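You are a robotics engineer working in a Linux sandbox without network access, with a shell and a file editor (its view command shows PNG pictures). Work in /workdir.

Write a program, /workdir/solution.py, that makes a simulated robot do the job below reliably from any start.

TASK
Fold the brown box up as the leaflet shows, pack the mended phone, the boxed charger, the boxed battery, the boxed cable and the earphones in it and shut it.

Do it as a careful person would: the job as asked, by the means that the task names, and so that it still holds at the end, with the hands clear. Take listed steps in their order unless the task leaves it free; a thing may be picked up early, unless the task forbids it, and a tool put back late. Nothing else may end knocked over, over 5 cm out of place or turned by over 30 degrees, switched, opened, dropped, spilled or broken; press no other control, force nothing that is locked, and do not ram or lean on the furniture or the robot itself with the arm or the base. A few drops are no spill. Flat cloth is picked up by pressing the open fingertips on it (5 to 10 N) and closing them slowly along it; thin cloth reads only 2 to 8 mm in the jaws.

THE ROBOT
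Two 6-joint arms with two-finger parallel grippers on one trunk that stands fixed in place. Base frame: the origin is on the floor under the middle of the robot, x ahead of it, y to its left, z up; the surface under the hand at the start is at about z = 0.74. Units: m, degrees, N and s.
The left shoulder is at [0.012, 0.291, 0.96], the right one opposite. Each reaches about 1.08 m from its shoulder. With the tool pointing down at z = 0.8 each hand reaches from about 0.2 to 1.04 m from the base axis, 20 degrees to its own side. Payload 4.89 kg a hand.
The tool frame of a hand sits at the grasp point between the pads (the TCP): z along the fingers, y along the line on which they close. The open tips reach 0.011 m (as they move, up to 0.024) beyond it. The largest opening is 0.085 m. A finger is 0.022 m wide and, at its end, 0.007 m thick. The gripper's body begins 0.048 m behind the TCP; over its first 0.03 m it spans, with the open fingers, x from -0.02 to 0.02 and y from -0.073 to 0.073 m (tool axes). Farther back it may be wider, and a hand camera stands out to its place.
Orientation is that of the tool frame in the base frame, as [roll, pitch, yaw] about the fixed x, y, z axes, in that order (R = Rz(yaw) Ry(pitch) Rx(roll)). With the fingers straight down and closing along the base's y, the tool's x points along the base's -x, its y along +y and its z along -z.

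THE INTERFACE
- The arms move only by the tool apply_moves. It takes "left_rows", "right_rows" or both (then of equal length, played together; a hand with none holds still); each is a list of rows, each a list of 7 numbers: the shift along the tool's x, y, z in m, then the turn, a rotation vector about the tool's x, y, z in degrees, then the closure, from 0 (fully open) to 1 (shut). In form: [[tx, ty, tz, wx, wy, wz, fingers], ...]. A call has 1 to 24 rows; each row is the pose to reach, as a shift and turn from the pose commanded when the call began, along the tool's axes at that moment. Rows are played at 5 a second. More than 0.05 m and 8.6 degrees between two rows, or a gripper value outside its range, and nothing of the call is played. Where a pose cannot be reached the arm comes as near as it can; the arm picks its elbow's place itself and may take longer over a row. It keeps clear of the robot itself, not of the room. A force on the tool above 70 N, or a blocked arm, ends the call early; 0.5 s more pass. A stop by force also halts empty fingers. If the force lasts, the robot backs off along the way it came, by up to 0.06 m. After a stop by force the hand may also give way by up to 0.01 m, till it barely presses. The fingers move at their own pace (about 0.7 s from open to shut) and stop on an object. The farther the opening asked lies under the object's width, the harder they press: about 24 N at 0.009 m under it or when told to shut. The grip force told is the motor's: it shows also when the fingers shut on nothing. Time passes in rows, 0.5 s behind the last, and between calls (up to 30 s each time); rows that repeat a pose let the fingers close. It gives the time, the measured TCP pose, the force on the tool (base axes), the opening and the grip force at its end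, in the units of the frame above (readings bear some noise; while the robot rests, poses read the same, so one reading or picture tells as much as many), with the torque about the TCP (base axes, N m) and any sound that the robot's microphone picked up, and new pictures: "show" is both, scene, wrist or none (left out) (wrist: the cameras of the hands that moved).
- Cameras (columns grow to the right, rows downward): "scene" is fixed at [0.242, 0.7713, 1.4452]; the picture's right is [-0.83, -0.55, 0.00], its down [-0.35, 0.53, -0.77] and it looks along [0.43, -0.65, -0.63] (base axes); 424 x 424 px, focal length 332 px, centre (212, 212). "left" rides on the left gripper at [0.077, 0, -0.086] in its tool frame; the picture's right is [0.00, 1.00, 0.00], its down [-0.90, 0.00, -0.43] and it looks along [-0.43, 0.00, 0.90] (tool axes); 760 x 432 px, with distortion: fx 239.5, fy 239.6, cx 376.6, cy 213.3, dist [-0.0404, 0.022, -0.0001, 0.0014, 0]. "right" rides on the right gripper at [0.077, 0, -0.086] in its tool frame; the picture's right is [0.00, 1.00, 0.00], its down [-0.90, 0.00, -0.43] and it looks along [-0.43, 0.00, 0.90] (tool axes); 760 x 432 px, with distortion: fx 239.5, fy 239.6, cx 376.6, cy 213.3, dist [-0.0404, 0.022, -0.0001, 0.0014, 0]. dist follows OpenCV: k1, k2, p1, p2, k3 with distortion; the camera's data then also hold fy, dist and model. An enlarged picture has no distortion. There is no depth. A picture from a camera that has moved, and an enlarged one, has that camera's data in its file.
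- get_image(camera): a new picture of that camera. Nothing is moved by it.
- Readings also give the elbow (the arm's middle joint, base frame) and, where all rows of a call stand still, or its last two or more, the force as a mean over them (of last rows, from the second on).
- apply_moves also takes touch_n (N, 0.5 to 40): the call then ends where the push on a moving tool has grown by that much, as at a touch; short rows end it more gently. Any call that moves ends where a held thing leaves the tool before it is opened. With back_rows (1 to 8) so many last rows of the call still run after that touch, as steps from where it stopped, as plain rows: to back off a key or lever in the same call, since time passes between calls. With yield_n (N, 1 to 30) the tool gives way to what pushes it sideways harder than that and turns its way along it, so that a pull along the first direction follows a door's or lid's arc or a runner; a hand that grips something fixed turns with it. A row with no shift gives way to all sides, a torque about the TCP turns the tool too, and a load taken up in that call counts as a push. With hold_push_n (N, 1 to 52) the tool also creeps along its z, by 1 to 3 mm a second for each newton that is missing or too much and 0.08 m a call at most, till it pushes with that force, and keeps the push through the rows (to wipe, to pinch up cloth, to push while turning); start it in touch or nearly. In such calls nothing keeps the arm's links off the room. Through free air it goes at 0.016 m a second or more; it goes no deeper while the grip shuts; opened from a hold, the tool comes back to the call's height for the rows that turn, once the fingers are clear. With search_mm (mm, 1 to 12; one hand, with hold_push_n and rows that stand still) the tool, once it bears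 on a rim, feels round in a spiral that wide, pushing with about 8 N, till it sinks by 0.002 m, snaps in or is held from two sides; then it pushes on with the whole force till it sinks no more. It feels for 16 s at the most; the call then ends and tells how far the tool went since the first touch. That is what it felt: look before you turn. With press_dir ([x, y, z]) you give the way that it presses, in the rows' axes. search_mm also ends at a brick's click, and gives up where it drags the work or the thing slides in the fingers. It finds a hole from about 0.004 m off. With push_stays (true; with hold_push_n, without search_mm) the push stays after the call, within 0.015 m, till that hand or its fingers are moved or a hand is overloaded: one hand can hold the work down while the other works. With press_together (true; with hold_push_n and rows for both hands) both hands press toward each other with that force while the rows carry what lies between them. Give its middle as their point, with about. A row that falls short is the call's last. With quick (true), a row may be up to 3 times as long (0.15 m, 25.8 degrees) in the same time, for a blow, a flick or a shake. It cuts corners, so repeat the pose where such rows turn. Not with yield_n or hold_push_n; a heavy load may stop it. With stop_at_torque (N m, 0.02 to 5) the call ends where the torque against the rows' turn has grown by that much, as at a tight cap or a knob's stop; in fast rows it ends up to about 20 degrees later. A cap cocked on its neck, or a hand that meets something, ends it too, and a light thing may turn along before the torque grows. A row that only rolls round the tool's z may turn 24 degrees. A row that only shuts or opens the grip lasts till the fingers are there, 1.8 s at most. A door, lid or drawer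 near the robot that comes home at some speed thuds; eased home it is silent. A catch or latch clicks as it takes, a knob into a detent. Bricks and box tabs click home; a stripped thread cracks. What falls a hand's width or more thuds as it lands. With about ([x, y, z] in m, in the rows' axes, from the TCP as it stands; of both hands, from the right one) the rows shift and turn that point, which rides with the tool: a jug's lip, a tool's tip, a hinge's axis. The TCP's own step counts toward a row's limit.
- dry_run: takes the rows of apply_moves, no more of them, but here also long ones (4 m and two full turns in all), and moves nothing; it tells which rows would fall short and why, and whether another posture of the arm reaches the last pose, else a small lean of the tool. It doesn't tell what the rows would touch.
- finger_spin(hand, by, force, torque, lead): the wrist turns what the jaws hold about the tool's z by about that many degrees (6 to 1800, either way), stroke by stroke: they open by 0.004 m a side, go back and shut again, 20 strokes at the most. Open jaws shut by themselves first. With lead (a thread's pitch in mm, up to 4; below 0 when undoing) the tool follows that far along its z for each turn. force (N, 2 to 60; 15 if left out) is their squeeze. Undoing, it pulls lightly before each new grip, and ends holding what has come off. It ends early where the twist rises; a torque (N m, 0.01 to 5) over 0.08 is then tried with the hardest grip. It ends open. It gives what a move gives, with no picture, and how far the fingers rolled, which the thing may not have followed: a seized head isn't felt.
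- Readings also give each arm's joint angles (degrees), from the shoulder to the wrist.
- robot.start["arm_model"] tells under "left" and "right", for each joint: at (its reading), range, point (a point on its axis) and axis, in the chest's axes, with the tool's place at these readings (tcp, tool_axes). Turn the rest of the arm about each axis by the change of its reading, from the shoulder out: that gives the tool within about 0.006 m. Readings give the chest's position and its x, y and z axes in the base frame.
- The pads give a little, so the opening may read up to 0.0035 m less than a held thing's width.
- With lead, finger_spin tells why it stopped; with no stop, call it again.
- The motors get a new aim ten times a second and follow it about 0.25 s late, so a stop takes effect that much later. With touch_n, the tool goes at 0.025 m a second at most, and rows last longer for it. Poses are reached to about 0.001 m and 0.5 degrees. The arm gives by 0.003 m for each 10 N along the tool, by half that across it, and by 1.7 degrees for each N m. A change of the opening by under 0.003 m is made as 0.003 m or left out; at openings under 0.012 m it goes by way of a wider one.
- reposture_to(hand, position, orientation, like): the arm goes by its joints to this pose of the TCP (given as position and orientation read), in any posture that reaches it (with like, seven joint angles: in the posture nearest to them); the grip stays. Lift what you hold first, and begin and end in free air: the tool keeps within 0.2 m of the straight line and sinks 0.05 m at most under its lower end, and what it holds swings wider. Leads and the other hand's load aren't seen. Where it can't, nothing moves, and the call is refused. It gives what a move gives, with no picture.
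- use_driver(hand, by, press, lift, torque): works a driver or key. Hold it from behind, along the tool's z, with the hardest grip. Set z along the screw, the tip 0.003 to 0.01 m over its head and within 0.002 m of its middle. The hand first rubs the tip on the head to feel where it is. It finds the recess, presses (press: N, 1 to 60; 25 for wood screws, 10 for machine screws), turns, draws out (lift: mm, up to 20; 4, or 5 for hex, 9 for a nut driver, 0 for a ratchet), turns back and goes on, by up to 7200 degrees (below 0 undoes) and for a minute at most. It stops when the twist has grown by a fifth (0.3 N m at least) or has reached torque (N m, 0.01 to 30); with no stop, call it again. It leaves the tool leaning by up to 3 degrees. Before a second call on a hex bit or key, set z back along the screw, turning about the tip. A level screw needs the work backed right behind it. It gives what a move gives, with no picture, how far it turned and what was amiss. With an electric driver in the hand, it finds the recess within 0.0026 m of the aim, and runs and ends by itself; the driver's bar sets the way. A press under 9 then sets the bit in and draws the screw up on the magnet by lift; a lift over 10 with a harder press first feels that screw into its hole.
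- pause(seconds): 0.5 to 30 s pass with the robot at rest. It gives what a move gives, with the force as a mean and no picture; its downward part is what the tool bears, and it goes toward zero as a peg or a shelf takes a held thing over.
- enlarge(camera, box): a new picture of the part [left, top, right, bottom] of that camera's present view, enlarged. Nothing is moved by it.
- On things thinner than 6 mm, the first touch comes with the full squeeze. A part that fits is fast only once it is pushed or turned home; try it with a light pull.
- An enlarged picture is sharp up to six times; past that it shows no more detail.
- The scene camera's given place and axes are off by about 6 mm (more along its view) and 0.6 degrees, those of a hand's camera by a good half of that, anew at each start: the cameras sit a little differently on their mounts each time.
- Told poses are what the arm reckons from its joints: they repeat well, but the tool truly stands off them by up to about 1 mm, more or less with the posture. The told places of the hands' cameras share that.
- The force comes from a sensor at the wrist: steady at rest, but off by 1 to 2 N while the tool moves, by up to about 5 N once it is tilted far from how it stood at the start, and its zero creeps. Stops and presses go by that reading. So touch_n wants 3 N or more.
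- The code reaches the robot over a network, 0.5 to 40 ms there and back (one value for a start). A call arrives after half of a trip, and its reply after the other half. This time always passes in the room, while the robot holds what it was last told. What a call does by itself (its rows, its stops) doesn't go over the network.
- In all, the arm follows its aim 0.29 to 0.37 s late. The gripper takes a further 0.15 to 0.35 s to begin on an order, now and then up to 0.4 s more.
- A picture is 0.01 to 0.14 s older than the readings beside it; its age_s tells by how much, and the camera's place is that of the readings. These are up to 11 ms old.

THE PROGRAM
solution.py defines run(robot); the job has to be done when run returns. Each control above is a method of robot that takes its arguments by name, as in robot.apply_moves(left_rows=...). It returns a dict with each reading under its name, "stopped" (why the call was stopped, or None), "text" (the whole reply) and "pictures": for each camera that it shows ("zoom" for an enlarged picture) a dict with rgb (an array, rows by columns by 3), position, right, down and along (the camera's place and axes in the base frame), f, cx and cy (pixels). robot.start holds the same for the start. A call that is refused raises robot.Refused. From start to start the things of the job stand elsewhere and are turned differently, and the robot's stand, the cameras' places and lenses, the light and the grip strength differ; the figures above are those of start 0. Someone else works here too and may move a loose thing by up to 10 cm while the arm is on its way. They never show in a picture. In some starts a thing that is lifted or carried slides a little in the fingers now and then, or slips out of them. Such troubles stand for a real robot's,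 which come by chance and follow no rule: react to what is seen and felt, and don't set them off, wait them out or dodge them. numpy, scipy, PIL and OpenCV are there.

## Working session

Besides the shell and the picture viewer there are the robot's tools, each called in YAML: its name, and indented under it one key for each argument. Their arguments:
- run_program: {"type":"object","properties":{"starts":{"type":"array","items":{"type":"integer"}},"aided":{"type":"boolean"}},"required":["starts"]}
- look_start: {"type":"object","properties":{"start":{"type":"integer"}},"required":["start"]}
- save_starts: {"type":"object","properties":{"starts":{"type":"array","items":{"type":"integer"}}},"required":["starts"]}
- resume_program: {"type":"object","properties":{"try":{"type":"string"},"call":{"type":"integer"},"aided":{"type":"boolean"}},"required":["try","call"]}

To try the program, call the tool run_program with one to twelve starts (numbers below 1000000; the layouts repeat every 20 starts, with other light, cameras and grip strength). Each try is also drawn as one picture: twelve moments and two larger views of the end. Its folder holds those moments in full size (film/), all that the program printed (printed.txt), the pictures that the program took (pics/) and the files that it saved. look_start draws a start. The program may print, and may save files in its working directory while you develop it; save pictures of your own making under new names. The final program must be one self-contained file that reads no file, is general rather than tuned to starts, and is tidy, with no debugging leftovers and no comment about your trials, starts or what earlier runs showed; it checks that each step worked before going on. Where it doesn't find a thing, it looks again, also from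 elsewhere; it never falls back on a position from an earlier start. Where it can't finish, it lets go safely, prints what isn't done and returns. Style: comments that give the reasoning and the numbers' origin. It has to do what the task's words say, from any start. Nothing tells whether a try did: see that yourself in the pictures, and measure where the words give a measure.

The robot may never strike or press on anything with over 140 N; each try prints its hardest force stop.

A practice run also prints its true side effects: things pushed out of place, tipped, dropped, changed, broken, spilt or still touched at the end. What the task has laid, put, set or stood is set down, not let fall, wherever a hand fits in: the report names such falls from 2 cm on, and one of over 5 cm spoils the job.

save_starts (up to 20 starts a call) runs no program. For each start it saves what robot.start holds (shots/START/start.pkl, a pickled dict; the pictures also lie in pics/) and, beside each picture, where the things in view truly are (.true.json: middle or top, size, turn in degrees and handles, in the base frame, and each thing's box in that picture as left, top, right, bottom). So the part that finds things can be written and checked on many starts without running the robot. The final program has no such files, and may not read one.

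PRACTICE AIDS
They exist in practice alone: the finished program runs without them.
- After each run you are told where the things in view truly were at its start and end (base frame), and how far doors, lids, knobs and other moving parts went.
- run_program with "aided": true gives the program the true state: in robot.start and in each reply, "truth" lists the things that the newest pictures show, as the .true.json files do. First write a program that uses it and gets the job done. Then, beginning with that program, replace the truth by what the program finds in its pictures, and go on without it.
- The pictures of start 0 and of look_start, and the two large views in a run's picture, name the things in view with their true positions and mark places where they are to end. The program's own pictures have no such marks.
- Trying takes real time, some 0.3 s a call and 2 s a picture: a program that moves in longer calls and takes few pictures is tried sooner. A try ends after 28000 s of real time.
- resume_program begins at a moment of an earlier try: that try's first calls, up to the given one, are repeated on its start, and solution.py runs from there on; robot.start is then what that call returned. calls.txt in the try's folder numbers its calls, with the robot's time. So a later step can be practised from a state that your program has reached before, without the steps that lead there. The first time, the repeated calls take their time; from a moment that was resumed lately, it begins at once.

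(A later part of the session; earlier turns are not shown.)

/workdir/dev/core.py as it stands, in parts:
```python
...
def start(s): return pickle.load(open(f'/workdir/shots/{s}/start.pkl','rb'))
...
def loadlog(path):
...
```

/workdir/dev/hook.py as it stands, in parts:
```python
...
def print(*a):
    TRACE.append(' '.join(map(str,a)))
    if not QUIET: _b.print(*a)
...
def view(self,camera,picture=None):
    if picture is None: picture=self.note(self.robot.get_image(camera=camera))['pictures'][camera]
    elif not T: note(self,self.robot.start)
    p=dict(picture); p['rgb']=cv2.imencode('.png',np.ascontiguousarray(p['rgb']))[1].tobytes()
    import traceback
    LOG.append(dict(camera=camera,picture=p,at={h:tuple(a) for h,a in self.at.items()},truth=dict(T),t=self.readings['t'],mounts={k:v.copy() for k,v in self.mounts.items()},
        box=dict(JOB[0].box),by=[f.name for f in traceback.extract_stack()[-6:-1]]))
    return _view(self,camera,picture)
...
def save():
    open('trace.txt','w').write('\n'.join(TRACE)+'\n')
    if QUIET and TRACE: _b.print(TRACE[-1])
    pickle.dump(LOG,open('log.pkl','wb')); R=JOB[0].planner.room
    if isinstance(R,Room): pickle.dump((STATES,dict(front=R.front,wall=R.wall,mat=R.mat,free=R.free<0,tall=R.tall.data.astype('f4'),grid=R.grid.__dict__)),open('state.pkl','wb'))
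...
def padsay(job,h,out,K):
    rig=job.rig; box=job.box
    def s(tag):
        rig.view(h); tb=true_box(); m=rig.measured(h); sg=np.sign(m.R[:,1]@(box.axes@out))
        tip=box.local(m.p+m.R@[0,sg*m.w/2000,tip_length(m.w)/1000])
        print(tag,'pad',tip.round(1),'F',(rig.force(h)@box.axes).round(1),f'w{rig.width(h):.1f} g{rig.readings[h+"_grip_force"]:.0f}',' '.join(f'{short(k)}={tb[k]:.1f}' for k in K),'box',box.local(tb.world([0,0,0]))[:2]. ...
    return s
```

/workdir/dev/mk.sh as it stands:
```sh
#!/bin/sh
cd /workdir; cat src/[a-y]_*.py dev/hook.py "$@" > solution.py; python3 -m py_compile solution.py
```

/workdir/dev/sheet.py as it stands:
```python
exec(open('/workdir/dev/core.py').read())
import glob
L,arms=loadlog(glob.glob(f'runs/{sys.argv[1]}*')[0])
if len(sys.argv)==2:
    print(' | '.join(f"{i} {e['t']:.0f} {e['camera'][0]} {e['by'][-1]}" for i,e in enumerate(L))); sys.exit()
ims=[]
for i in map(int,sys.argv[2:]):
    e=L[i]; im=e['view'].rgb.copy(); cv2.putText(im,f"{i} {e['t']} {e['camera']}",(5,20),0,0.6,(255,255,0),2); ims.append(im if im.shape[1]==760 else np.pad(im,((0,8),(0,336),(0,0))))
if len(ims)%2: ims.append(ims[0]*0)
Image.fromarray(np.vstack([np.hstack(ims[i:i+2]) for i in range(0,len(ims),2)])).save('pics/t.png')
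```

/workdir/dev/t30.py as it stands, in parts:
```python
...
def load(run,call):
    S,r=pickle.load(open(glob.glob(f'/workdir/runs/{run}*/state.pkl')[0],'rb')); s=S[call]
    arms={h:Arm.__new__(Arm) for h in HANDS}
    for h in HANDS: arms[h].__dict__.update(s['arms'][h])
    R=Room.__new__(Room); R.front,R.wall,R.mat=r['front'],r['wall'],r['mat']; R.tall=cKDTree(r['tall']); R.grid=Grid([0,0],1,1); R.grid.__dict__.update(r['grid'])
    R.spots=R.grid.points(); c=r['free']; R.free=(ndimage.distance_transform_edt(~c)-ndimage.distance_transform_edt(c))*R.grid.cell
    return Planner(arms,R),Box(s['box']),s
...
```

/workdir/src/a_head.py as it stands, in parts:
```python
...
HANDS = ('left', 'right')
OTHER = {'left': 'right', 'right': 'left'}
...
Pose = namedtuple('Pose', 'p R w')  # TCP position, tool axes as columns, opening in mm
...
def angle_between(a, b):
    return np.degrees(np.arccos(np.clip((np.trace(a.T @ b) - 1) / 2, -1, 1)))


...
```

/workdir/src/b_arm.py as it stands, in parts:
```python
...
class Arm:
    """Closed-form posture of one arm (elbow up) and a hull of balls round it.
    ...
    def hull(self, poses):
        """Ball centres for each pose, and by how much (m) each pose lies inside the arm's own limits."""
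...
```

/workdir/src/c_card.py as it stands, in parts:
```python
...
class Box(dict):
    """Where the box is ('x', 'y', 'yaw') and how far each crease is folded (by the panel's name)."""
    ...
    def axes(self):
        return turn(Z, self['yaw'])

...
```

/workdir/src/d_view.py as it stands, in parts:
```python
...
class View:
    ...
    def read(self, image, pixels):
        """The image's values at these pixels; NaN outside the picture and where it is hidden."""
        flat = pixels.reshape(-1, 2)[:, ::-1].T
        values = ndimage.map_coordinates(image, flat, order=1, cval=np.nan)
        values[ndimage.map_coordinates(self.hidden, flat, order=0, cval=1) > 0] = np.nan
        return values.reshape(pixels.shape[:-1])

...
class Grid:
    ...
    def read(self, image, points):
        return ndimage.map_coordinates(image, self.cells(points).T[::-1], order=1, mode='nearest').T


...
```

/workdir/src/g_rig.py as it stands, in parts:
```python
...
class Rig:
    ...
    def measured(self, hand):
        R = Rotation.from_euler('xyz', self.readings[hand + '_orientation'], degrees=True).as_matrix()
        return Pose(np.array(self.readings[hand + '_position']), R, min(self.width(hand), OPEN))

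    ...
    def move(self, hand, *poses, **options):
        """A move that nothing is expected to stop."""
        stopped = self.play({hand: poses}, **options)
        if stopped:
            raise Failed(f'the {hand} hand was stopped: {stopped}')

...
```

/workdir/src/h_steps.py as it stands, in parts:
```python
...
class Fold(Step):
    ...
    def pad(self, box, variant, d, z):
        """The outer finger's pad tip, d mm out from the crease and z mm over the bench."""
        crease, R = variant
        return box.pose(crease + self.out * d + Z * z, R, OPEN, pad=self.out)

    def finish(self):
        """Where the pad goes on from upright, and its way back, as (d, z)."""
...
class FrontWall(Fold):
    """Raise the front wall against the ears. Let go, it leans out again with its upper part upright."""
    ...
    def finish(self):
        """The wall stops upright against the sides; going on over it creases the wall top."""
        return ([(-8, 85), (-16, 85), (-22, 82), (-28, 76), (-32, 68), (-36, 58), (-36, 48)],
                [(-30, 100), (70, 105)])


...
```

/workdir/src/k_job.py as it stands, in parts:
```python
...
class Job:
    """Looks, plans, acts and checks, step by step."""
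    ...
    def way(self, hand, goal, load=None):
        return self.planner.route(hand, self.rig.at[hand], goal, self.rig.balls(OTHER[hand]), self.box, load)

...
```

run_program:
  starts: [0]
  aided: true

```text
start 0: the program ran to its end; ended at 106 s after 2500 calls; force stops 0; side effects: none; picture: runs/072_start0/film.png
truly, at the start (base frame, m): brown box middle [0.643, 0.075, 0.741], turned -108.0 degrees; mended phone middle [0.765, -0.308, 0.754], turned 103.0 degrees; brown box inside top [0.645, 0.075, 0.743], turned -108.0 degrees; boxed charger middle [0.681, -0.349, 0.758], turned 96.0 degrees; boxed battery middle [0.662, -0.245, 0.754], turned 105.0 degrees; boxed cable middle [0.593, -0.365, 0.755], turned 102.0 degrees; earphones middle [0.574, -0.262, 0.755], turned 94.0 degrees; brown box front wall middle [0.544, 0.108, 0.741], turned to -0.0 degrees (shut 90.0, open 0.0); brown box wall top middle [0.52, 0.116, 0.741], turned to -0.0 degrees (shut 90.0, open 0.0); brown box inner wall middle [0.495, 0.124, 0.741], turned to -0.0 degrees (shut 90.0, open 0.0); brown box right front ear middle [0.5, -0.019, 0.741], turned to -0.0 degrees (shut 90.0, open 0.0); brown box left front ear middle [0.584, 0.236, 0.741], turned to -0.0 degrees (shut 90.0, open 0.0); brown box right side middle [0.601, -0.052, 0.741], turned to 0.0 degrees (shut 90.0, open 0.0); brown box left side middle [0.685, 0.203, 0.741], turned to 0.0 degrees (shut 90.0, open 0.0); brown box back wall middle [0.742, 0.043, 0.741], turned to -0.0 degrees (shut 90.0, open 0.0); brown box right back ear middle [0.7, -0.084, 0.741], turned to 0.0 degrees (shut 90.0, open 0.0)
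truly, at the end (base frame, m): brown box middle [0.643, 0.075, 0.741], turned -108.0 degrees; mended phone middle [0.765, -0.308, 0.754], turned 103.0 degrees; brown box inside top [0.645, 0.075, 0.743], turned -108.0 degrees; boxed charger middle [0.681, -0.349, 0.758], turned 96.0 degrees; boxed battery middle [0.662, -0.245, 0.754], turned 105.0 degrees; boxed cable middle [0.593, -0.365, 0.755], turned 102.0 degrees; earphones middle [0.574, -0.262, 0.755], turned 94.0 degrees; brown box front wall middle [0.544, 0.108, 0.741], turned to -0.0 degrees (shut 90.0, open 0.0); brown box wall top middle [0.52, 0.116, 0.741], turned to -0.0 degrees (shut 90.0, open 0.0); brown box inner wall middle [0.495, 0.124, 0.741], turned to -0.0 degrees (shut 90.0, open 0.0); brown box right front ear middle [0.5, -0.019, 0.741], turned to -0.0 degrees (shut 90.0, open 0.0); brown box left front ear middle [0.584, 0.236, 0.741], turned to -0.0 degrees (shut 90.0, open 0.0); brown box right side middle [0.601, -0.052, 0.741], turned to 0.0 degrees (shut 90.0, open 0.0); brown box left side middle [0.685, 0.203, 0.741], turned to 0.0 degrees (shut 90.0, open 0.0); brown box back wall middle [0.742, 0.043, 0.741], turned to -0.0 degrees (shut 90.0, open 0.0); brown box right back ear middle [0.7, -0.084, 0.741], turned to 0.0 degrees (shut 90.0, open 0.0)
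truly, parts that move: brown box front wall turns from 90 (shut) to 0 (open) degrees: -0 at the start, -0 to -0 on the way, -0 at the end; brown box wall top turns from 90 (shut) to 0 (open) degrees: -0 at the start, -0 to -0 on the way, -0 at the end; brown box inner wall turns from 90 (shut) to 0 (open) degrees: -0 at the start, -0 to -0 on the way, -0 at the end; brown box right front ear turns from 90 (shut) to 0 (open) degrees: -0 at the start, -0 to -0 on the way, -0 at the end; brown box left front ear turns from 90 (shut) to 0 (open) degrees: -0 at the start, -0 to -0 on the way, -0 at the end; brown box right side turns from 90 (shut) to 0 (open) degrees: 0 at the start, 0 to 0 on the way, 0 at the end; brown box left side turns from 90 (shut) to 0 (open) degrees: 0 at the start, 0 to 0 on the way, 0 at the end; brown box back wall turns from 90 (shut) to 0 (open) degrees: -0 at the start, -0 to -0 on the way, -0 at the end
2500
```

```bash
cd /workdir; cat > dev/t31.py <<'E'
exec(open('/workdir/dev/core.py').read())
import re,collections
D=pickle.load(open('runs/072_start0/dry.pkl','rb')); S=start(0); arms={h:Arm(S,h) for h in HANDS}
print([d[3][:230] for d in D[:4]])
out=[]
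for h,poses,o,text in D:
    rows=[int(x) for x in re.findall(r'rows? (\d+)',text)]
    first=min(rows) if rows else 25
    if first<=3 or (rows and 'other arm' not in text): continue
    k=first-4   # first short index
    B=arms[h].hull([Pose(*q) for q in poses])[0]; O=arms[OTHER[h]].hull([Pose(*o)])[0][0]
    out.append((h,k,B,O,poses,o))
print(len(out),collections.Counter(o[1] for o in out).most_common())
pickle.dump(out,open('dev/cache/dry.pkl','wb'))
G=collections.defaultdict(list)
grp=lambda i:'upper' if i<4 else 'elbow' if i<6 else 'fore' if i<12 else 'w1' if i<16 else 'w2' if i<19 else 'body' if i==19 else 'cam' if i==20 else 'fing'
for h,k,B,O,*_ in out:
    b=B[min(k,20)]; d=np.linalg.norm(b[:,None]-O[None],axis=-1)-Arm.RADII[:,None]-Arm.RADII[None]
    i,j=np.unravel_index(d.argmin(),d.shape); G[tuple(sorted((grp(i),grp(j))))].append(d.min()*1000)
for k,v in sorted(G.items()): print(k,len(v),np.percentile(v,[5,50,90,100]).round())
E
python3 dev/t31.py
```

```text
['left hand would fall short: row 16, 17, 18, 19, 20, 21, 22, 23, 24 (row 16: the arm would meet the other arm; short by 0.008 m and 0.0 degrees; another posture of the arm reaches the last pose)', 'every row is in reach', 'right hand would fall short: row 11, 12, 13, 14, 15, 16, 17, 18, 19, 20, 21, 22, 23, 24 (row 11: the arm would meet the other arm; short by 0.007 m and 0.0 degrees; another posture of the arm reaches the last pose)', 'every row is in reach']
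2393 [(21, 892), (14, 177), (13, 157), (15, 147), (16, 142), (12, 129), (11, 113), (17, 99), (10, 96), (18, 92), (19, 74), (9, 67), (20, 54), (8, 53), (7, 41), (6, 32), (5, 19), (4, 6), (3, 3)]
('body', 'body') 13 [-41. -29. -10.  -5.]
('body', 'cam') 102 [-44. -16.  16. 103.]
('body', 'fing') 110 [-40. -17.  13. 101.]
('body', 'upper') 5 [32. 54. 78. 91.]
('body', 'w1') 35 [ 1. 18. 38. 73.]
('body', 'w2') 77 [-8. 11. 18. 77.]
('cam', 'cam') 63 [-37. -11.  26.  88.]
('cam', 'fing') 182 [-31. -11.  26.  91.]
('cam', 'fore') 2 [-4. 20. 42. 47.]
('cam', 'upper') 19 [-1. 28. 64. 81.]
('cam', 'w1') 92 [-17.  -6.  17.  90.]
('cam', 'w2') 204 [-22.  -8.  28. 107.]
('elbow', 'w1') 2 [17. 24. 30. 32.]
('elbow', 'w2') 2 [20. 24. 27. 28.]
('fing', 'fing') 130 [-28.  -7.  32.  92.]
('fing', 'fore') 8 [ 7. 21. 42. 44.]
('fing', 'upper') 10 [ 15.  34.  59. 125.]
('fing', 'w1') 128 [-4.  9. 39. 82.]
('fing', 'w2') 261 [-11.   7.  31. 108.]
('fore', 'fore') 1 [41. 41. 41. 41.]
('fore', 'upper') 1 [22. 22. 22. 22.]
('fore', 'w1') 9 [ 0. 16. 40. 49.]
('fore', 'w2') 55 [-6. 10. 43. 71.]
('upper', 'upper') 1 [56. 56. 56. 56.]
('upper', 'w1') 51 [-8. 23. 45. 84.]
('upper', 'w2') 312 [ -5.  31.  49. 167.]
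('w1', 'w1') 21 [12. 23. 29. 30.]
('w1', 'w2') 345 [ -8.   9.  24. 103.]
('w2', 'w2') 152 [-10.  -3.   7.  45.]
```

```bash
cd /workdir; cat > dev/t32.py <<'E'
exec(open('/workdir/dev/core.py').read())
from scipy.optimize import minimize
out=pickle.load(open('dev/cache/dry.pkl','rb'))
Ds=[];y=[]
for h,k,B,O,*_ in out:
    for r,lab in ((k-2,0),(k,1)):
        if r>20: continue
        Ds.append(np.linalg.norm(B[r][:,None]-O[None],axis=-1)-Arm.RADII[:,None]-Arm.RADII[None]); y.append(lab)
Ds=np.array(Ds)*1000;y=np.array(y); n=Ds.shape[1]
Ds=Ds-3
def f(e,s):
    d=(Ds-e[:,None]-e[None]).reshape(len(y),-1); a=d.argmin(1); m=d[np.arange(len(y)),a]
    z=np.where(y,m,-m)/s; w=np.where(y,3,1.)
    sp=np.logaddexp(0,z); L=(w*np.log1p(sp/3)).sum()+0.002*(e**2).sum()
    g=w*(1/(3+sp))/(1+np.exp(-z))*np.where(y,1,-1)/s
    return L,-np.bincount(a//n,g,n)-np.bincount(a%n,g,n)+0.004*e
e=np.full(n,8.)
for s in (8,4): e=minimize(f,e,args=(s,),jac=True,method='L-BFGS-B').x
print(e.round().astype(int).tolist()); print((Arm.RADII*1000+e).round().astype(int).tolist())
for ee in (np.zeros(n),e):
    m=(Ds-ee[:,None]-ee[None]).reshape(len(y),-1).min(1)
    print('short',np.percentile(m[y==1],[50,80,90,95,98,100]).round(),'ok',np.percentile(m[y==0],[2,10,25,50]).round())
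d=(Ds-e[:,None]-e[None]).reshape(len(y),-1); a=d.argmin(1)
print([(int(a[i]//n),int(a[i]%n),round(m[i])) for i in np.flatnonzero((y==1)&(m>12))])
E
python3 dev/t32.py
```

```text
[-4, -5, 27, 37, 7, 0, 25, -2, -2, 0, 6, 0, 22, 11, 0, 11, 5, 8, 4, 3, -16, 5, 1, -19, -8, -14, -10, -1, -1]
[52, 51, 83, 93, 65, 58, 67, 40, 40, 42, 48, 42, 65, 54, 43, 54, 48, 51, 47, 45, 12, 27, 23, -2, 9, -4, 0, 8, 8]
short [ 1. 19. 29. 36. 42. 57.] ok [-33. -18.  -3.   9.]
short [-10.  -2.   4.  10.  18.  30.] ok [-30. -17.  -9.   0.]
[(17, 21, 19), (22, 17, 14), (22, 12, 12), (27, 17, 22), (21, 15, 18), (17, 28, 20), (21, 17, 22), (2, 20, 14), (21, 15, 17), (17, 21, 19), (27, 18, 18), (17, 21, 21), (3, 20, 18), (22, 17, 15), (17, 21, 15), (15, 19, 18), (15, 19, 16), (22, 17, 12), (3, 17, 12), (22, 17, 23), (2, 20, 16), (27, 17, 30), (22, 15, 26), (15, 21, 26), (21, 12, 22), (17, 28, 23), (15, 19, 21), (22, 17, 30), (19, 3, 17), (21, 18, 18), (21, 15, 28), (22, 15, 28), (15, 19, 14), (17, 21, 17), (17, 0, 28), (15, 22, 27), (21, 15, 16), (17, 0, 12), (17, 21, 16), (15, 20, 19), (17, 22, 24), (17, 3, 12), (22, 15, 13), (21, 17, 13), (21, 15, 14), (15, 19, 15), (22, 15, 25), (22, 12, 21), (22, 15, 19), (16, 27, 13), (22, 17, 23), (22, 17, 14), (28, 18, 19), (21, 8, 17), (22, 17, 17), (15, 20, 14), (17, 22, 13), (15, 21, 15), (17, 21, 19), (22, 17, 22), (20, 15, 16)]
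```

```bash
cd /workdir; cat >> dev/t32.py <<'E'
print()
for ee in ([28,28,32,36,10,10]+[20,8,8,8,8,12]+[20,14,14,14,12,12,12]+[6,0]+[6,6]+[0]*6,[30]*4+[10]*2+[12]*6+[14]*7+[6,0]+[6,6]+[0]*6,[34]*4+[14]*15+[4]*10,[30]*4+[15]*15+[0]*10):
    ee=np.array(ee); d=(Ds-ee[:,None]-ee[None]).reshape(len(y),-1); m=d.min(1); a=d.argmin(1)
    print('short',np.percentile(m[y==1],[50,80,90,95,98,100]).round(),'ok',np.percentile(m[y==0],[2,10,25,50]).round(),[(int(a[i]//n),int(a[i]%n),round(m[i])) for i in np.flatnonzero((y==1)&(m>12))])
E
python3 dev/t32.py | tail -4; cat dev/t9.py
```

```text
short [-21. -10.  -4.   2.  10.  24.] ok [-42. -29. -22. -11.] [(21, 12, 12), (17, 21, 14), (27, 17, 17), (21, 15, 14), (16, 28, 14), (21, 17, 17), (21, 15, 12), (17, 21, 13), (17, 21, 16), (15, 19, 12), (22, 17, 14), (23, 17, 23), (22, 15, 17), (15, 21, 22), (23, 12, 20), (17, 28, 18), (15, 19, 15), (22, 17, 21), (19, 3, 15), (21, 15, 24), (22, 15, 19), (15, 22, 18), (17, 22, 15), (22, 15, 16), (22, 12, 17), (24, 17, 13), (17, 21, 13), (22, 17, 12)]
short [-22. -11.  -3.   2.  11.  26.] ok [-43. -31. -23. -12.] [(21, 12, 18), (22, 12, 14), (27, 17, 15), (21, 15, 14), (16, 28, 12), (21, 17, 15), (21, 15, 12), (17, 21, 14), (15, 19, 12), (23, 17, 21), (22, 15, 17), (15, 21, 22), (23, 12, 26), (17, 28, 16), (15, 19, 15), (22, 17, 19), (19, 3, 21), (21, 15, 24), (22, 15, 19), (15, 22, 18), (17, 22, 13), (17, 2, 12), (22, 15, 16), (27, 3, 17), (22, 12, 23)]
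short [-24. -12.  -5.   1.  10.  26.] ok [-45. -33. -25. -14.] [(21, 12, 20), (22, 12, 16), (23, 15, 13), (23, 17, 16), (21, 15, 14), (17, 21, 13), (17, 21, 16), (15, 19, 14), (15, 19, 12), (23, 17, 17), (22, 15, 19), (15, 23, 23), (23, 12, 22), (15, 19, 17), (22, 17, 21), (19, 3, 19), (21, 15, 26), (24, 15, 20), (15, 24, 19), (21, 15, 13), (17, 22, 15), (22, 15, 18), (28, 20, 25), (15, 21, 12), (22, 17, 12)]
short [-22. -10.  -2.   5.  13.  29.] ok [-41. -31. -23. -13.] [(21, 12, 23), (17, 23, 13), (22, 12, 19), (27, 17, 14), (23, 15, 16), (23, 17, 19), (21, 15, 17), (17, 21, 16), (17, 21, 19), (15, 19, 17), (15, 19, 15), (21, 12, 15), (23, 17, 20), (22, 15, 22), (15, 23, 26), (23, 12, 25), (3, 19, 13), (17, 28, 15), (15, 19, 20), (22, 17, 24), (19, 3, 27), (21, 15, 29), (24, 15, 23), (15, 19, 13), (15, 24, 22), (21, 15, 16), (17, 21, 13), (17, 22, 18), (15, 18, 13), (22, 15, 21), (27, 3, 17), (22, 12, 28), (15, 21, 15), (22, 17, 15)]
exec(open('/workdir/dev/core.py').read())
for a in sys.argv[1:]:
    R,box,arms=roomof(a) if '/' in a else rough(int(a)); P=Planner(arms,R); t=time.time(); out=[]; pinned=None
    stages=leaflet(); shut=Shut()
    for i,stage in enumerate(stages+[[shut]]):
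        later=[s for ss in stages[i+1:] for s in ss]+([shut] if i<5 else [])
        def reloc(steps):
            global box,pinned
            t0=time.time(); f=P.relocation(box,steps+later,0.12) or P.relocation(box,steps,0.5)
            if f: out.append(f"MOVE[{f[1][0]} {np.round((f[0].world([68,0,0])-box.world([68,0,0]))[:2]*100).astype(int).tolist()} {f[0]['yaw']-box['yaw']:.0f} {time.time()-t0:.0f}s]"); box=f[0]; pinned=None
            else: out.append(f'NOMOVE {time.time()-t0:.0f}s')
        todo=list(stage); tries=0
        while todo:
            plan,step=max([(P.plan(s,box,pinned),s) for s in todo],key=lambda e:e[0].score if e[0] else -1); tries+=1
            if tries>2: out.append('FAIL '+step.name); todo=[]; break
            if plan is None or (plan.score<0.004 and tries==1): reloc(todo); continue
            keep=pinned and plan.pin is pinned[1]
            out.append(f"{''.join(w[0] for w in step.name.split())}:{(plan.hand or 'b')[0]}{plan.score*1000:.0f}"+('' if plan.pin is None else '=' if keep else f"/{np.degrees(np.arccos(-plan.pin[1][2,2])):.0f}"))
            pinned=(OTHER[plan.hand],plan.pin) if plan.hand else None
            box=box.but(step.result); todo.remove(step); tries=0
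    pickle.dump(dict(box),open(f'dev/cache/box{a.replace("/","")}.pkl','wb'))
    print(a,' '.join(out),f'{time.time()-t:.0f}s',flush=True)
```

```bash
cd /workdir; sed -n 130,148p runs/069_start4/calls.txt | tr '\n' ';'; python3 - <<'E'
exec(open('/workdir/dev/core.py').read())
L,arms=loadlog('runs/069_start4')
e=[e for e in L if e['t']<340][-1]; print(e['t'],dict(e['box']))
open('dev/_blob.py','w').write(f"BOX={ {k:float(v) for k,v in e['box'].items()} }\n")
E
cat > dev/s4.py <<'E'
def run(robot):
    robot.start.setdefault('arm_model',{h:{'point':[[0,0,0]]} for h in HANDS}); robot.start.setdefault('chest position',[0,0,0])
    job=Job(robot); job.box=box=Box(BOX); rig=job.rig; self=FrontWall(); hand='right'; L=96
    m=rig.measured(hand)
    variant=min(self.variants,key=lambda v:angle_between(self.pad(box,v,90,4).R,m.R)+1000*np.linalg.norm(self.pad(box,v,90,4).p-m.p)); print(variant)
    rig.view('left'); rig.view('scene')
    s=padsay(job,hand,self.out,['front wall','wall top','inner wall']); s('start')
    angle=13; low=max(3.5, min(L * np.sin(np.radians(angle)) - 14, self.high - 8)); way=[]
    for a in np.radians(np.arange(min(angle, 80), 81, 6)):
        z = low + L * (np.sin(a) - np.sin(np.radians(angle))) - 3 * np.sin(a)
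        way.append((L * np.cos(a) + 1.5 * np.sin(a) - 1.5, np.clip(z, low, self.high)))
    try:
        for d,z in way+self.finish()[0]:
            rig.move(hand,self.pad(box,variant,d-5,z),step=0.008); s(f'{d:.0f},{z:.0f}')
    except Failed as e: s('stop')
    finally: save()
E
dev/mk.sh dev/_blob.py dev/s4.py
```

```text
130 337.1 s get_image;131 343.9 s apply_moves;132 345.0 s apply_moves;133 346.1 s apply_moves;134 348.3 s apply_moves;135 351.5 s apply_moves;136 356.2 s apply_moves;137 358.1 s apply_moves;138 359.5 s apply_moves;139 362.3 s apply_moves;140 367.8 s apply_moves;141 370.7 s apply_moves;142 372.8 s apply_moves;143 374.0 s apply_moves;144 377.7 s apply_moves;145 380.2 s apply_moves;146 380.3 s get_image;147 383.3 s apply_moves;148 383.3 s get_image;337.0 {'x': np.float64(0.5859785896745606), 'y': np.float64(-0.05914575041274807), 'yaw': np.float64(-19.91903684890604), 'base': 0.0, 'front wall': 0.0, 'wall top': 0.0, 'inner wall': 0.0, 'back wall': 0.0, 'lid': 0.0, 'flap': 0.0, 'left side': np.float64(89.18733683007905), 'left front ear': np.float64(84.0), 'left back ear': np.float64(86.13456170019388), 'left wing': 0.0, 'right side': np.float64(88.51254741557901), 'right front ear': 86.0, 'right back ear': 86.0, 'right wing': 0.0}
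```

resume_program:
  try: "069_start4"
  call: 139
  aided: true

```text
start 4: the program ran to its end; ended at 386 s after 41 calls; force stops 0; side effects: parcel is still touched; parcel inner is still touched; picture: runs/073_start4/film.png
truly, at the start (base frame, m): brown box middle [0.583, -0.06, 0.741], turned -109.0 degrees; mended phone middle [0.545, -0.514, 0.754], turned 12.0 degrees; brown box inside top [0.584, -0.06, 0.743], turned -109.0 degrees; boxed charger middle [0.507, -0.429, 0.758], turned 5.0 degrees; boxed battery middle [0.61, -0.413, 0.754], turned 14.0 degrees; boxed cable middle [0.493, -0.34, 0.755], turned 11.0 degrees; earphones middle [0.596, -0.324, 0.755], turned 3.0 degrees; brown box front wall middle [0.484, -0.025, 0.741], turned to -0.0 degrees (shut 90.0, open 0.0); brown box wall top middle [0.46, -0.017, 0.741], turned to -0.0 degrees (shut 90.0, open 0.0); brown box left side middle [0.627, 0.067, 0.741], turned to 0.0 degrees (shut 90.0, open 0.0); brown box left front ear middle [0.527, 0.102, 0.741], turned to -0.0 degrees (shut 90.0, open 0.0); brown box inner wall middle [0.436, -0.008, 0.741], turned to 0.0 degrees (shut 90.0, open 0.0); brown box back wall middle [0.681, -0.095, 0.741], turned to -0.0 degrees (shut 90.0, open 0.0); small black mat middle [0.56, -0.416, 0.743], turned 9.0 degrees; brown box right side middle [0.538, -0.186, 0.741], turned to 0.0 degrees (shut 90.0, open 0.0); brown box left back ear middle [0.725, 0.032, 0.741], turned to 0.0 degrees (shut 90.0, open 0.0)
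truly, at the end (base frame, m): brown box middle [0.594, -0.06, 0.741], turned -108.0 degrees; mended phone middle [0.545, -0.514, 0.754], turned 12.0 degrees; brown box inside top [0.595, -0.061, 0.743], turned -108.0 degrees; boxed charger middle [0.507, -0.429, 0.758], turned 5.0 degrees; brown box left side middle [0.629, 0.046, 0.764], turned to 89.1 degrees (shut 90.0, open 0.0); brown box inner wall middle [0.529, -0.039, 0.787], turned to 14.0 degrees (shut 90.0, open 0.0); brown box left front ear middle [0.545, 0.044, 0.764], turned to 88.2 degrees (shut 90.0, open 0.0); brown box left back ear middle [0.697, -0.003, 0.764], turned to 86.2 degrees (shut 90.0, open 0.0); brown box wall top middle [0.505, -0.031, 0.785], turned to 91.9 degrees (shut 90.0, open 0.0); brown box front wall middle [0.509, -0.032, 0.763], turned to 70.8 degrees (shut 90.0, open 0.0); brown box right side middle [0.559, -0.166, 0.764], turned to 89.1 degrees (shut 90.0, open 0.0); brown box right front ear middle [0.493, -0.114, 0.764], turned to 88.2 degrees (shut 90.0, open 0.0); brown box right back ear middle [0.644, -0.168, 0.764], turned to 83.7 degrees (shut 90.0, open 0.0); brown box back wall middle [0.693, -0.093, 0.742], turned to 0.0 degrees (shut 90.0, open 0.0); brown box lid middle [0.787, -0.124, 0.742], turned to -0.0 degrees (shut 90.0, open 0.0); brown box left lid wing middle [0.829, -0.007, 0.742], turned to 0.0 degrees (shut 90.0, open 0.0)
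truly, parts that move: brown box front wall turns from 90 (shut) to 0 (open) degrees: -0 at the start, -0 to 76.4 on the way, 70.8 at the end; brown box wall top turns from 90 (shut) to 0 (open) degrees: -0 at the start, -0 to 91.9 on the way, 91.9 at the end; brown box left side turns from 90 (shut) to 0 (open) degrees: 0 at the start, 0 to 159.6 on the way, 89.1 at the end; brown box left front ear turns from 90 (shut) to 0 (open) degrees: -0 at the start, -74.6 to 144.9 on the way, 88.2 at the end; brown box inner wall turns from 90 (shut) to 0 (open) degrees: 0 at the start, 0 to 16.3 on the way, 14 at the end; brown box back wall turns from 90 (shut) to 0 (open) degrees: -0 at the start, -0 to -0 on the way, 0 at the end; brown box right side turns from 90 (shut) to 0 (open) degrees: 0 at the start, 0 to 159.9 on the way, 89.1 at the end; brown box left back ear turns from 90 (shut) to 0 (open) degrees: 0 at the start, -74.6 to 146.6 on the way, 86.2 at the end
-36,48 pad [-39.7 -19.6  50. ] F [ 0.  -0.1  4. ] w86.1 g2 fw=70.8 wt=91.9 iw=14.0 box [7.6 1.9] 1.6
```

```bash
cd /workdir; cat runs/073_start4/trace.txt
```

```text
(array([-81.5, -20. ,   0. ]), array([[ 0.        , -0.99862953,  0.05233596],
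       [-1.        ,  0.        ,  0.        ],
       [ 0.        , -0.05233596, -0.99862953]]))
start pad [-168.4  -19.4    8.1] F [ 0.3  0.  -0.7] w85.1 g0 fw=0.1 wt=11.7 iw=2.8 box [6.7 1.5] 0.7
92,8 pad [-168.5  -20.7    7.5] F [ 0.1 -0.2 -0.1] w85.1 g0 fw=0.1 wt=11.7 iw=2.8 box [6.7 1.5] 0.7
90,16 pad [-166.8  -20.6   16.9] F [-2.3  0.4 -0.5] w85.1 g1 fw=2.6 wt=13.8 iw=4.0 box [6.7 1.5] 0.7
86,25 pad [-164.1  -20.4   24.7] F [-4.1 -0.4 -0.4] w85.1 g0 fw=4.6 wt=17.8 iw=6.3 box [6.7 1.5] 0.7
82,34 pad [-159.4  -20.3   33.4] F [-4.6  0.   0.3] w85.1 g0 fw=7.1 wt=22.4 iw=9.0 box [6.7 1.5] 0.7
76,42 pad [-154.1  -20.4   42.2] F [-4.5  0.9  0. ] w85.1 g0 fw=10.3 wt=26.3 iw=11.3 box [6.7 1.5] 0.7
70,49 pad [-148.   -20.5   49.6] F [-5.1  0.8 -0.3] w85.1 g1 fw=13.8 wt=29.7 iw=13.2 box [6.7 1.5] 0.7
63,56 pad [-140.9  -20.2   56.4] F [-5.4  0.3  0.7] w85.5 g0 fw=17.9 wt=32.9 iw=14.5 box [6.7 1.5] 0.7
55,62 pad [-132.5  -20.4   62.8] F [-4.8  1.7  0.5] w85.5 g1 fw=21.9 wt=38.1 iw=14.6 box [6.7 1.5] 0.7
46,67 pad [-124.3  -20.2   68. ] F [-4.1  0.7  0.6] w85.1 g0 fw=27.2 wt=40.5 iw=14.6 box [6.7 1.5] 0.7
37,72 pad [-114.8  -20.2   72.4] F [-4.1 -0.7  1.3] w85.1 g1 fw=32.8 wt=43.9 iw=14.6 box [6.7 1.5] 0.7
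28,75 pad [-105.6  -20.3   75.9] F [-3.2  0.9  0.7] w85.1 g0 fw=38.0 wt=46.8 iw=14.4 box [6.7 1.5] 0.7
18,77 pad [-95.5 -20.2  78.5] F [-3.1  0.5  2.2] w85.1 g0 fw=44.6 wt=48.1 iw=14.4 box [6.7 1.5] 0.7
-8,85 pad [-69.1 -19.9  84.9] F [-1.9 -0.6  0.1] w85.1 g0 fw=68.7 wt=41.4 iw=10.5 box [6.5 1.5] 0.7
-16,85 pad [-61.4 -20.2  85.4] F [-5.1 -0.9 -0.1] w85.1 g0 fw=75.5 wt=39.0 iw=9.5 box [6.5 1.5] 0.7
-22,82 pad [-59.5 -20.   85. ] F [-15.5   0.5   7.2] w85.5 g0 fw=76.4 wt=39.0 iw=9.5 box [6.7 1.5] 0.7
-28,76 pad [-54.  -20.3  78.8] F [-15.5  -1.6   6.3] w85.5 g0 fw=72.5 wt=51.1 iw=13.0 box [7.6 1.9] 1.6
-32,68 pad [-45.5 -19.9  70. ] F [-3.7 -1.1  3.7] w85.1 g1 fw=69.6 wt=68.8 iw=14.0 box [7.6 1.9] 1.6
-36,58 pad [-40.5 -19.6  60.2] F [-0.1  0.1  3.4] w85.1 g0 fw=70.1 wt=81.0 iw=14.0 box [7.6 1.9] 1.6
-36,48 pad [-39.7 -19.6  50. ] F [ 0.  -0.1  4. ] w86.1 g2 fw=70.8 wt=91.9 iw=14.0 box [7.6 1.9] 1.6
```

```bash
cd /workdir; python3 - <<'E'
exec(open('/workdir/dev/core.py').read())
L,arms=loadlog('runs/073_start4')
for i,e in enumerate(L[-8:]):
    b,o=(arms[h].hull([Pose(*e['at'][h])])[0][0] for h in ('right','left'))
    d=np.linalg.norm(b[:,None]-o[None],axis=-1)-Arm.RADII[:,None]-Arm.RADII[None]
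    print(len(L)-8+i,e['t'],round(d.min()*1000),np.unravel_index(d.argmin(),d.shape))
print(L[-1]['box'].axes.T@L[-1]['at']['left'][1])
E
ls runs/073_start4/film; python3 dev/sheet.py 073_start4 0 1 16 17
```

```text
14 377.0 57 (np.int64(24), np.int64(19))
15 378.6 57 (np.int64(19), np.int64(19))
16 379.6 55 (np.int64(19), np.int64(19))
17 380.6 53 (np.int64(19), np.int64(19))
18 381.9 49 (np.int64(19), np.int64(19))
19 383.1 44 (np.int64(19), np.int64(19))
20 384.3 40 (np.int64(19), np.int64(19))
21 385.5 36 (np.int64(19), np.int64(19))
[[ 0.0139  0.9999  0.0092]
 [ 0.9069 -0.0088 -0.4212]
 [-0.421   0.0142 -0.9069]]
00_0s.png
01_17s.png
02_49s.png
03_70s.png
04_96s.png
05_118s.png
06_152s.png
07_184s.png
08_236s.png
09_279s.png
10_356s.png
11_386s.png
```

View /workdir/pics/t.png

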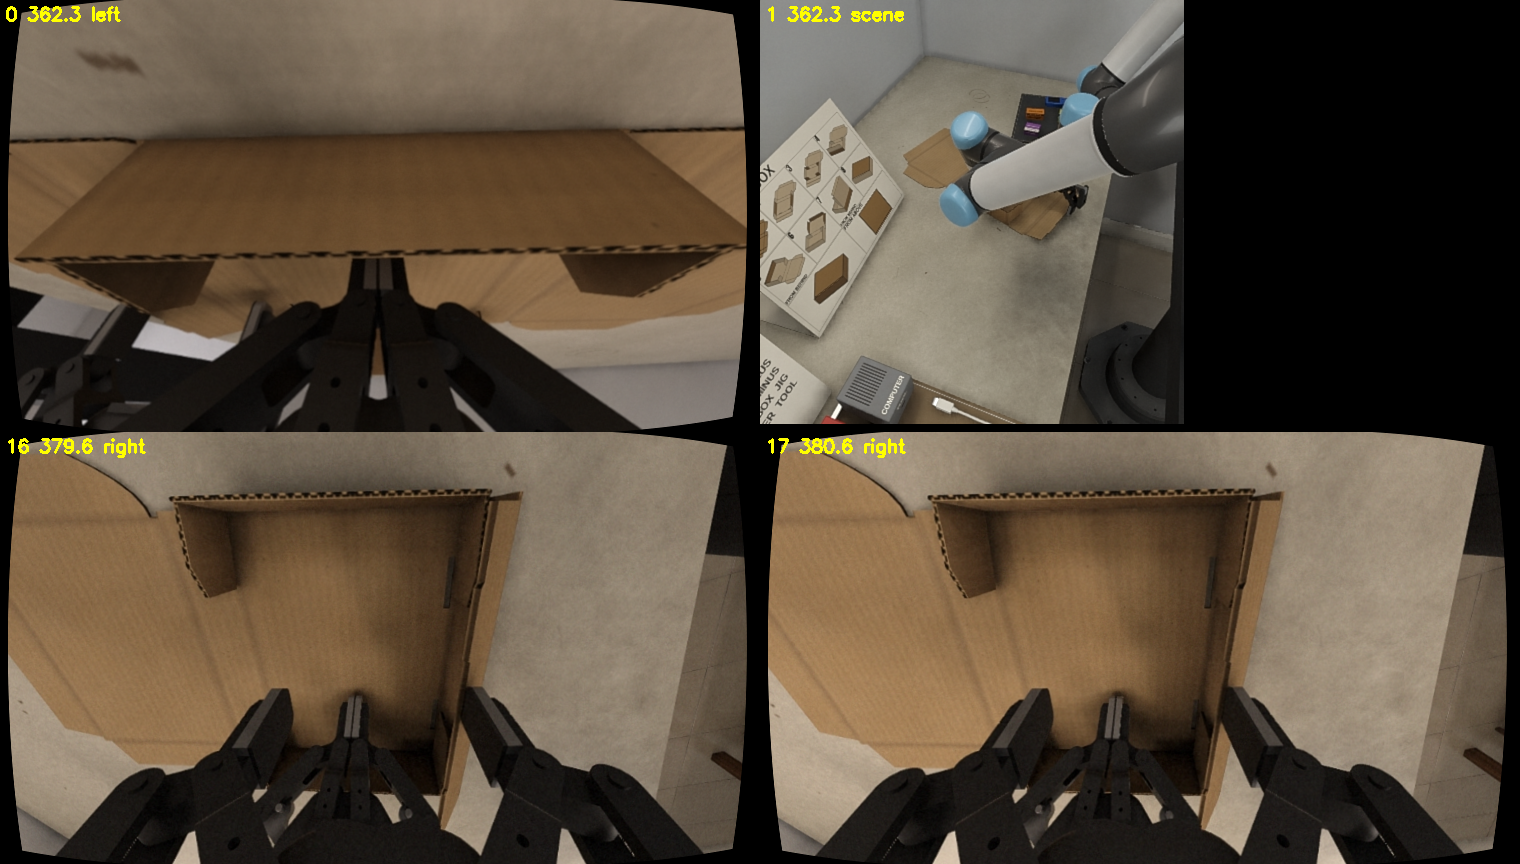

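View /workdir/runs/073_start4/film/11_386s.png

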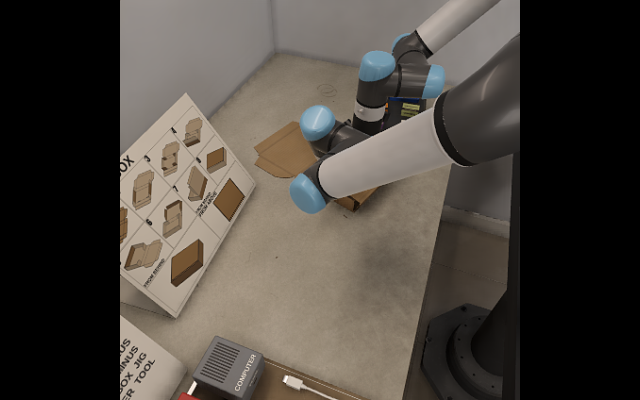

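```bash
cd /workdir; python3 - <<'E'
exec(open('/workdir/dev/core.py').read())
L=pickle.load(open('runs/069_start1/log.pkl','rb')); last=None
for i,e in enumerate(L):
    m=e['truth'].get('small black mat')
    if m and (last is None or np.linalg.norm(np.subtract(m['centre'],last))>0.002): print(i,e['t'],m['centre'],m['yaw'],m['stamp']); last=m['centre']
E
tail -n +72 runs/069_start1/printed.txt | cut -c1-150; python3 dev/sheet.py 069_start1 51 52 56 57
```

```text
13 56.2 [0.916, 0.096, 0.743] -161.0 13
   stop 1128.3 stopped in row 9 (left hand): the force on the tool passed its limit a
inner wall: the left hand was stopped: stopped in row 9 (left hand): the force on the tool passed its limit at 75 N (the readings are from after the s
   stop 1129.9 stopped in row 3 (left hand): the held thing left the tool; the comman
1142   after l err=[0.6, 1.5],0.3 fw=39/41 wt=64/66 iw=5/1
1142 #423 inner wall by left score 10 pin (35, -40) 38
   stop 1174.5 stopped in row 5 (left hand): the held thing left the tool; the comman
inner wall: the left hand was stopped: stopped in row 5 (left hand): the held thing left the tool; the commanded pose is now the measured one
1188   after l err=[0.1, 1.2],0.1 fw=39/41 wt=66/66 iw=3/1
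1188 #441 inner wall by left score 10 pin (35, -40) 38
   stop 1232.2 stopped in row 4 (left hand): the force on the tool passed its limit a
inner wall: the left hand was stopped: stopped in row 4 (left hand): the force on the tool passed its limit at 70 N (the readings are from after the s
   stop 1233.7 stopped in row 2 (left hand): the held thing left the tool; the comman
1246   after l err=[0.5, 1.4],0.2 fw=40/41 wt=63/66 iw=5/1
1246 #463 inner wall by left score 4 pin (0, -40) 38
inner wall: the wall top was not under the finger
1304   after l err=[0.1, 0.3],0.7 fw=31/18 wt=57/87 iw=26/1 ls=90/54
1304 #489 inner wall by left score 4 pin (0, -40) 38
   stop 1340.4 stopped in row 5 (left hand): the held thing left the tool; the comman
inner wall: the wall top was not under the finger
1367   after l err=[-0.1, 1.3],0.4 fw=23/13 wt=71/93 iw=20/2 ls=90/54 lfe=90/83 rs=90/84
folding it: the inner wall would not fold
folding it #520
1372 #520 inner wall by left score 4 pin (0, -40) 38
inner wall: the wall top was not under the finger
1428   after l err=[0.6, 0.9],0.5 fw=18/13 wt=77/94 iw=19/2 ls=90/54 lfe=90/83 rs=90/83
1428 #548 inner wall by left score 4 pin (0, -40) 38
inner wall: the wall top was not under the finger
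1485   after l err=[-0.0, 1.6],0.3 fw=4/13 wt=95/121 iw=37/4 ls=90/40 lfe=90/82 rs=90/79
1485 #573 inner wall by left score 4 pin (0, -40) 38
inner wall: the wall top was not under the finger
1538   after l err=[0.4, 2.2],0.3 fw=5/13 wt=95/121 iw=36/4 ls=90/40 lfe=90/82 rs=90/78
1538 #597 inner wall by left score 4 pin (0, -40) 38
inner wall: the wall top was not under the finger
1593   after l err=[0.1, 2.1],0.3 fw=4/13 wt=97/121 iw=35/4 ls=90/40 lfe=90/82 rs=90/78
1593 #621 inner wall by left score 4 pin (0, -40) 38
inner wall: the wall top was not under the finger
1646   after l err=[0.1, 1.8],0.3 fw=4/13 wt=98/121 iw=34/4 ls=90/40 lfe=90/82 rs=90/77
folding it: the inner wall would not fold
Not done: folding it, packing it, shutting it
```

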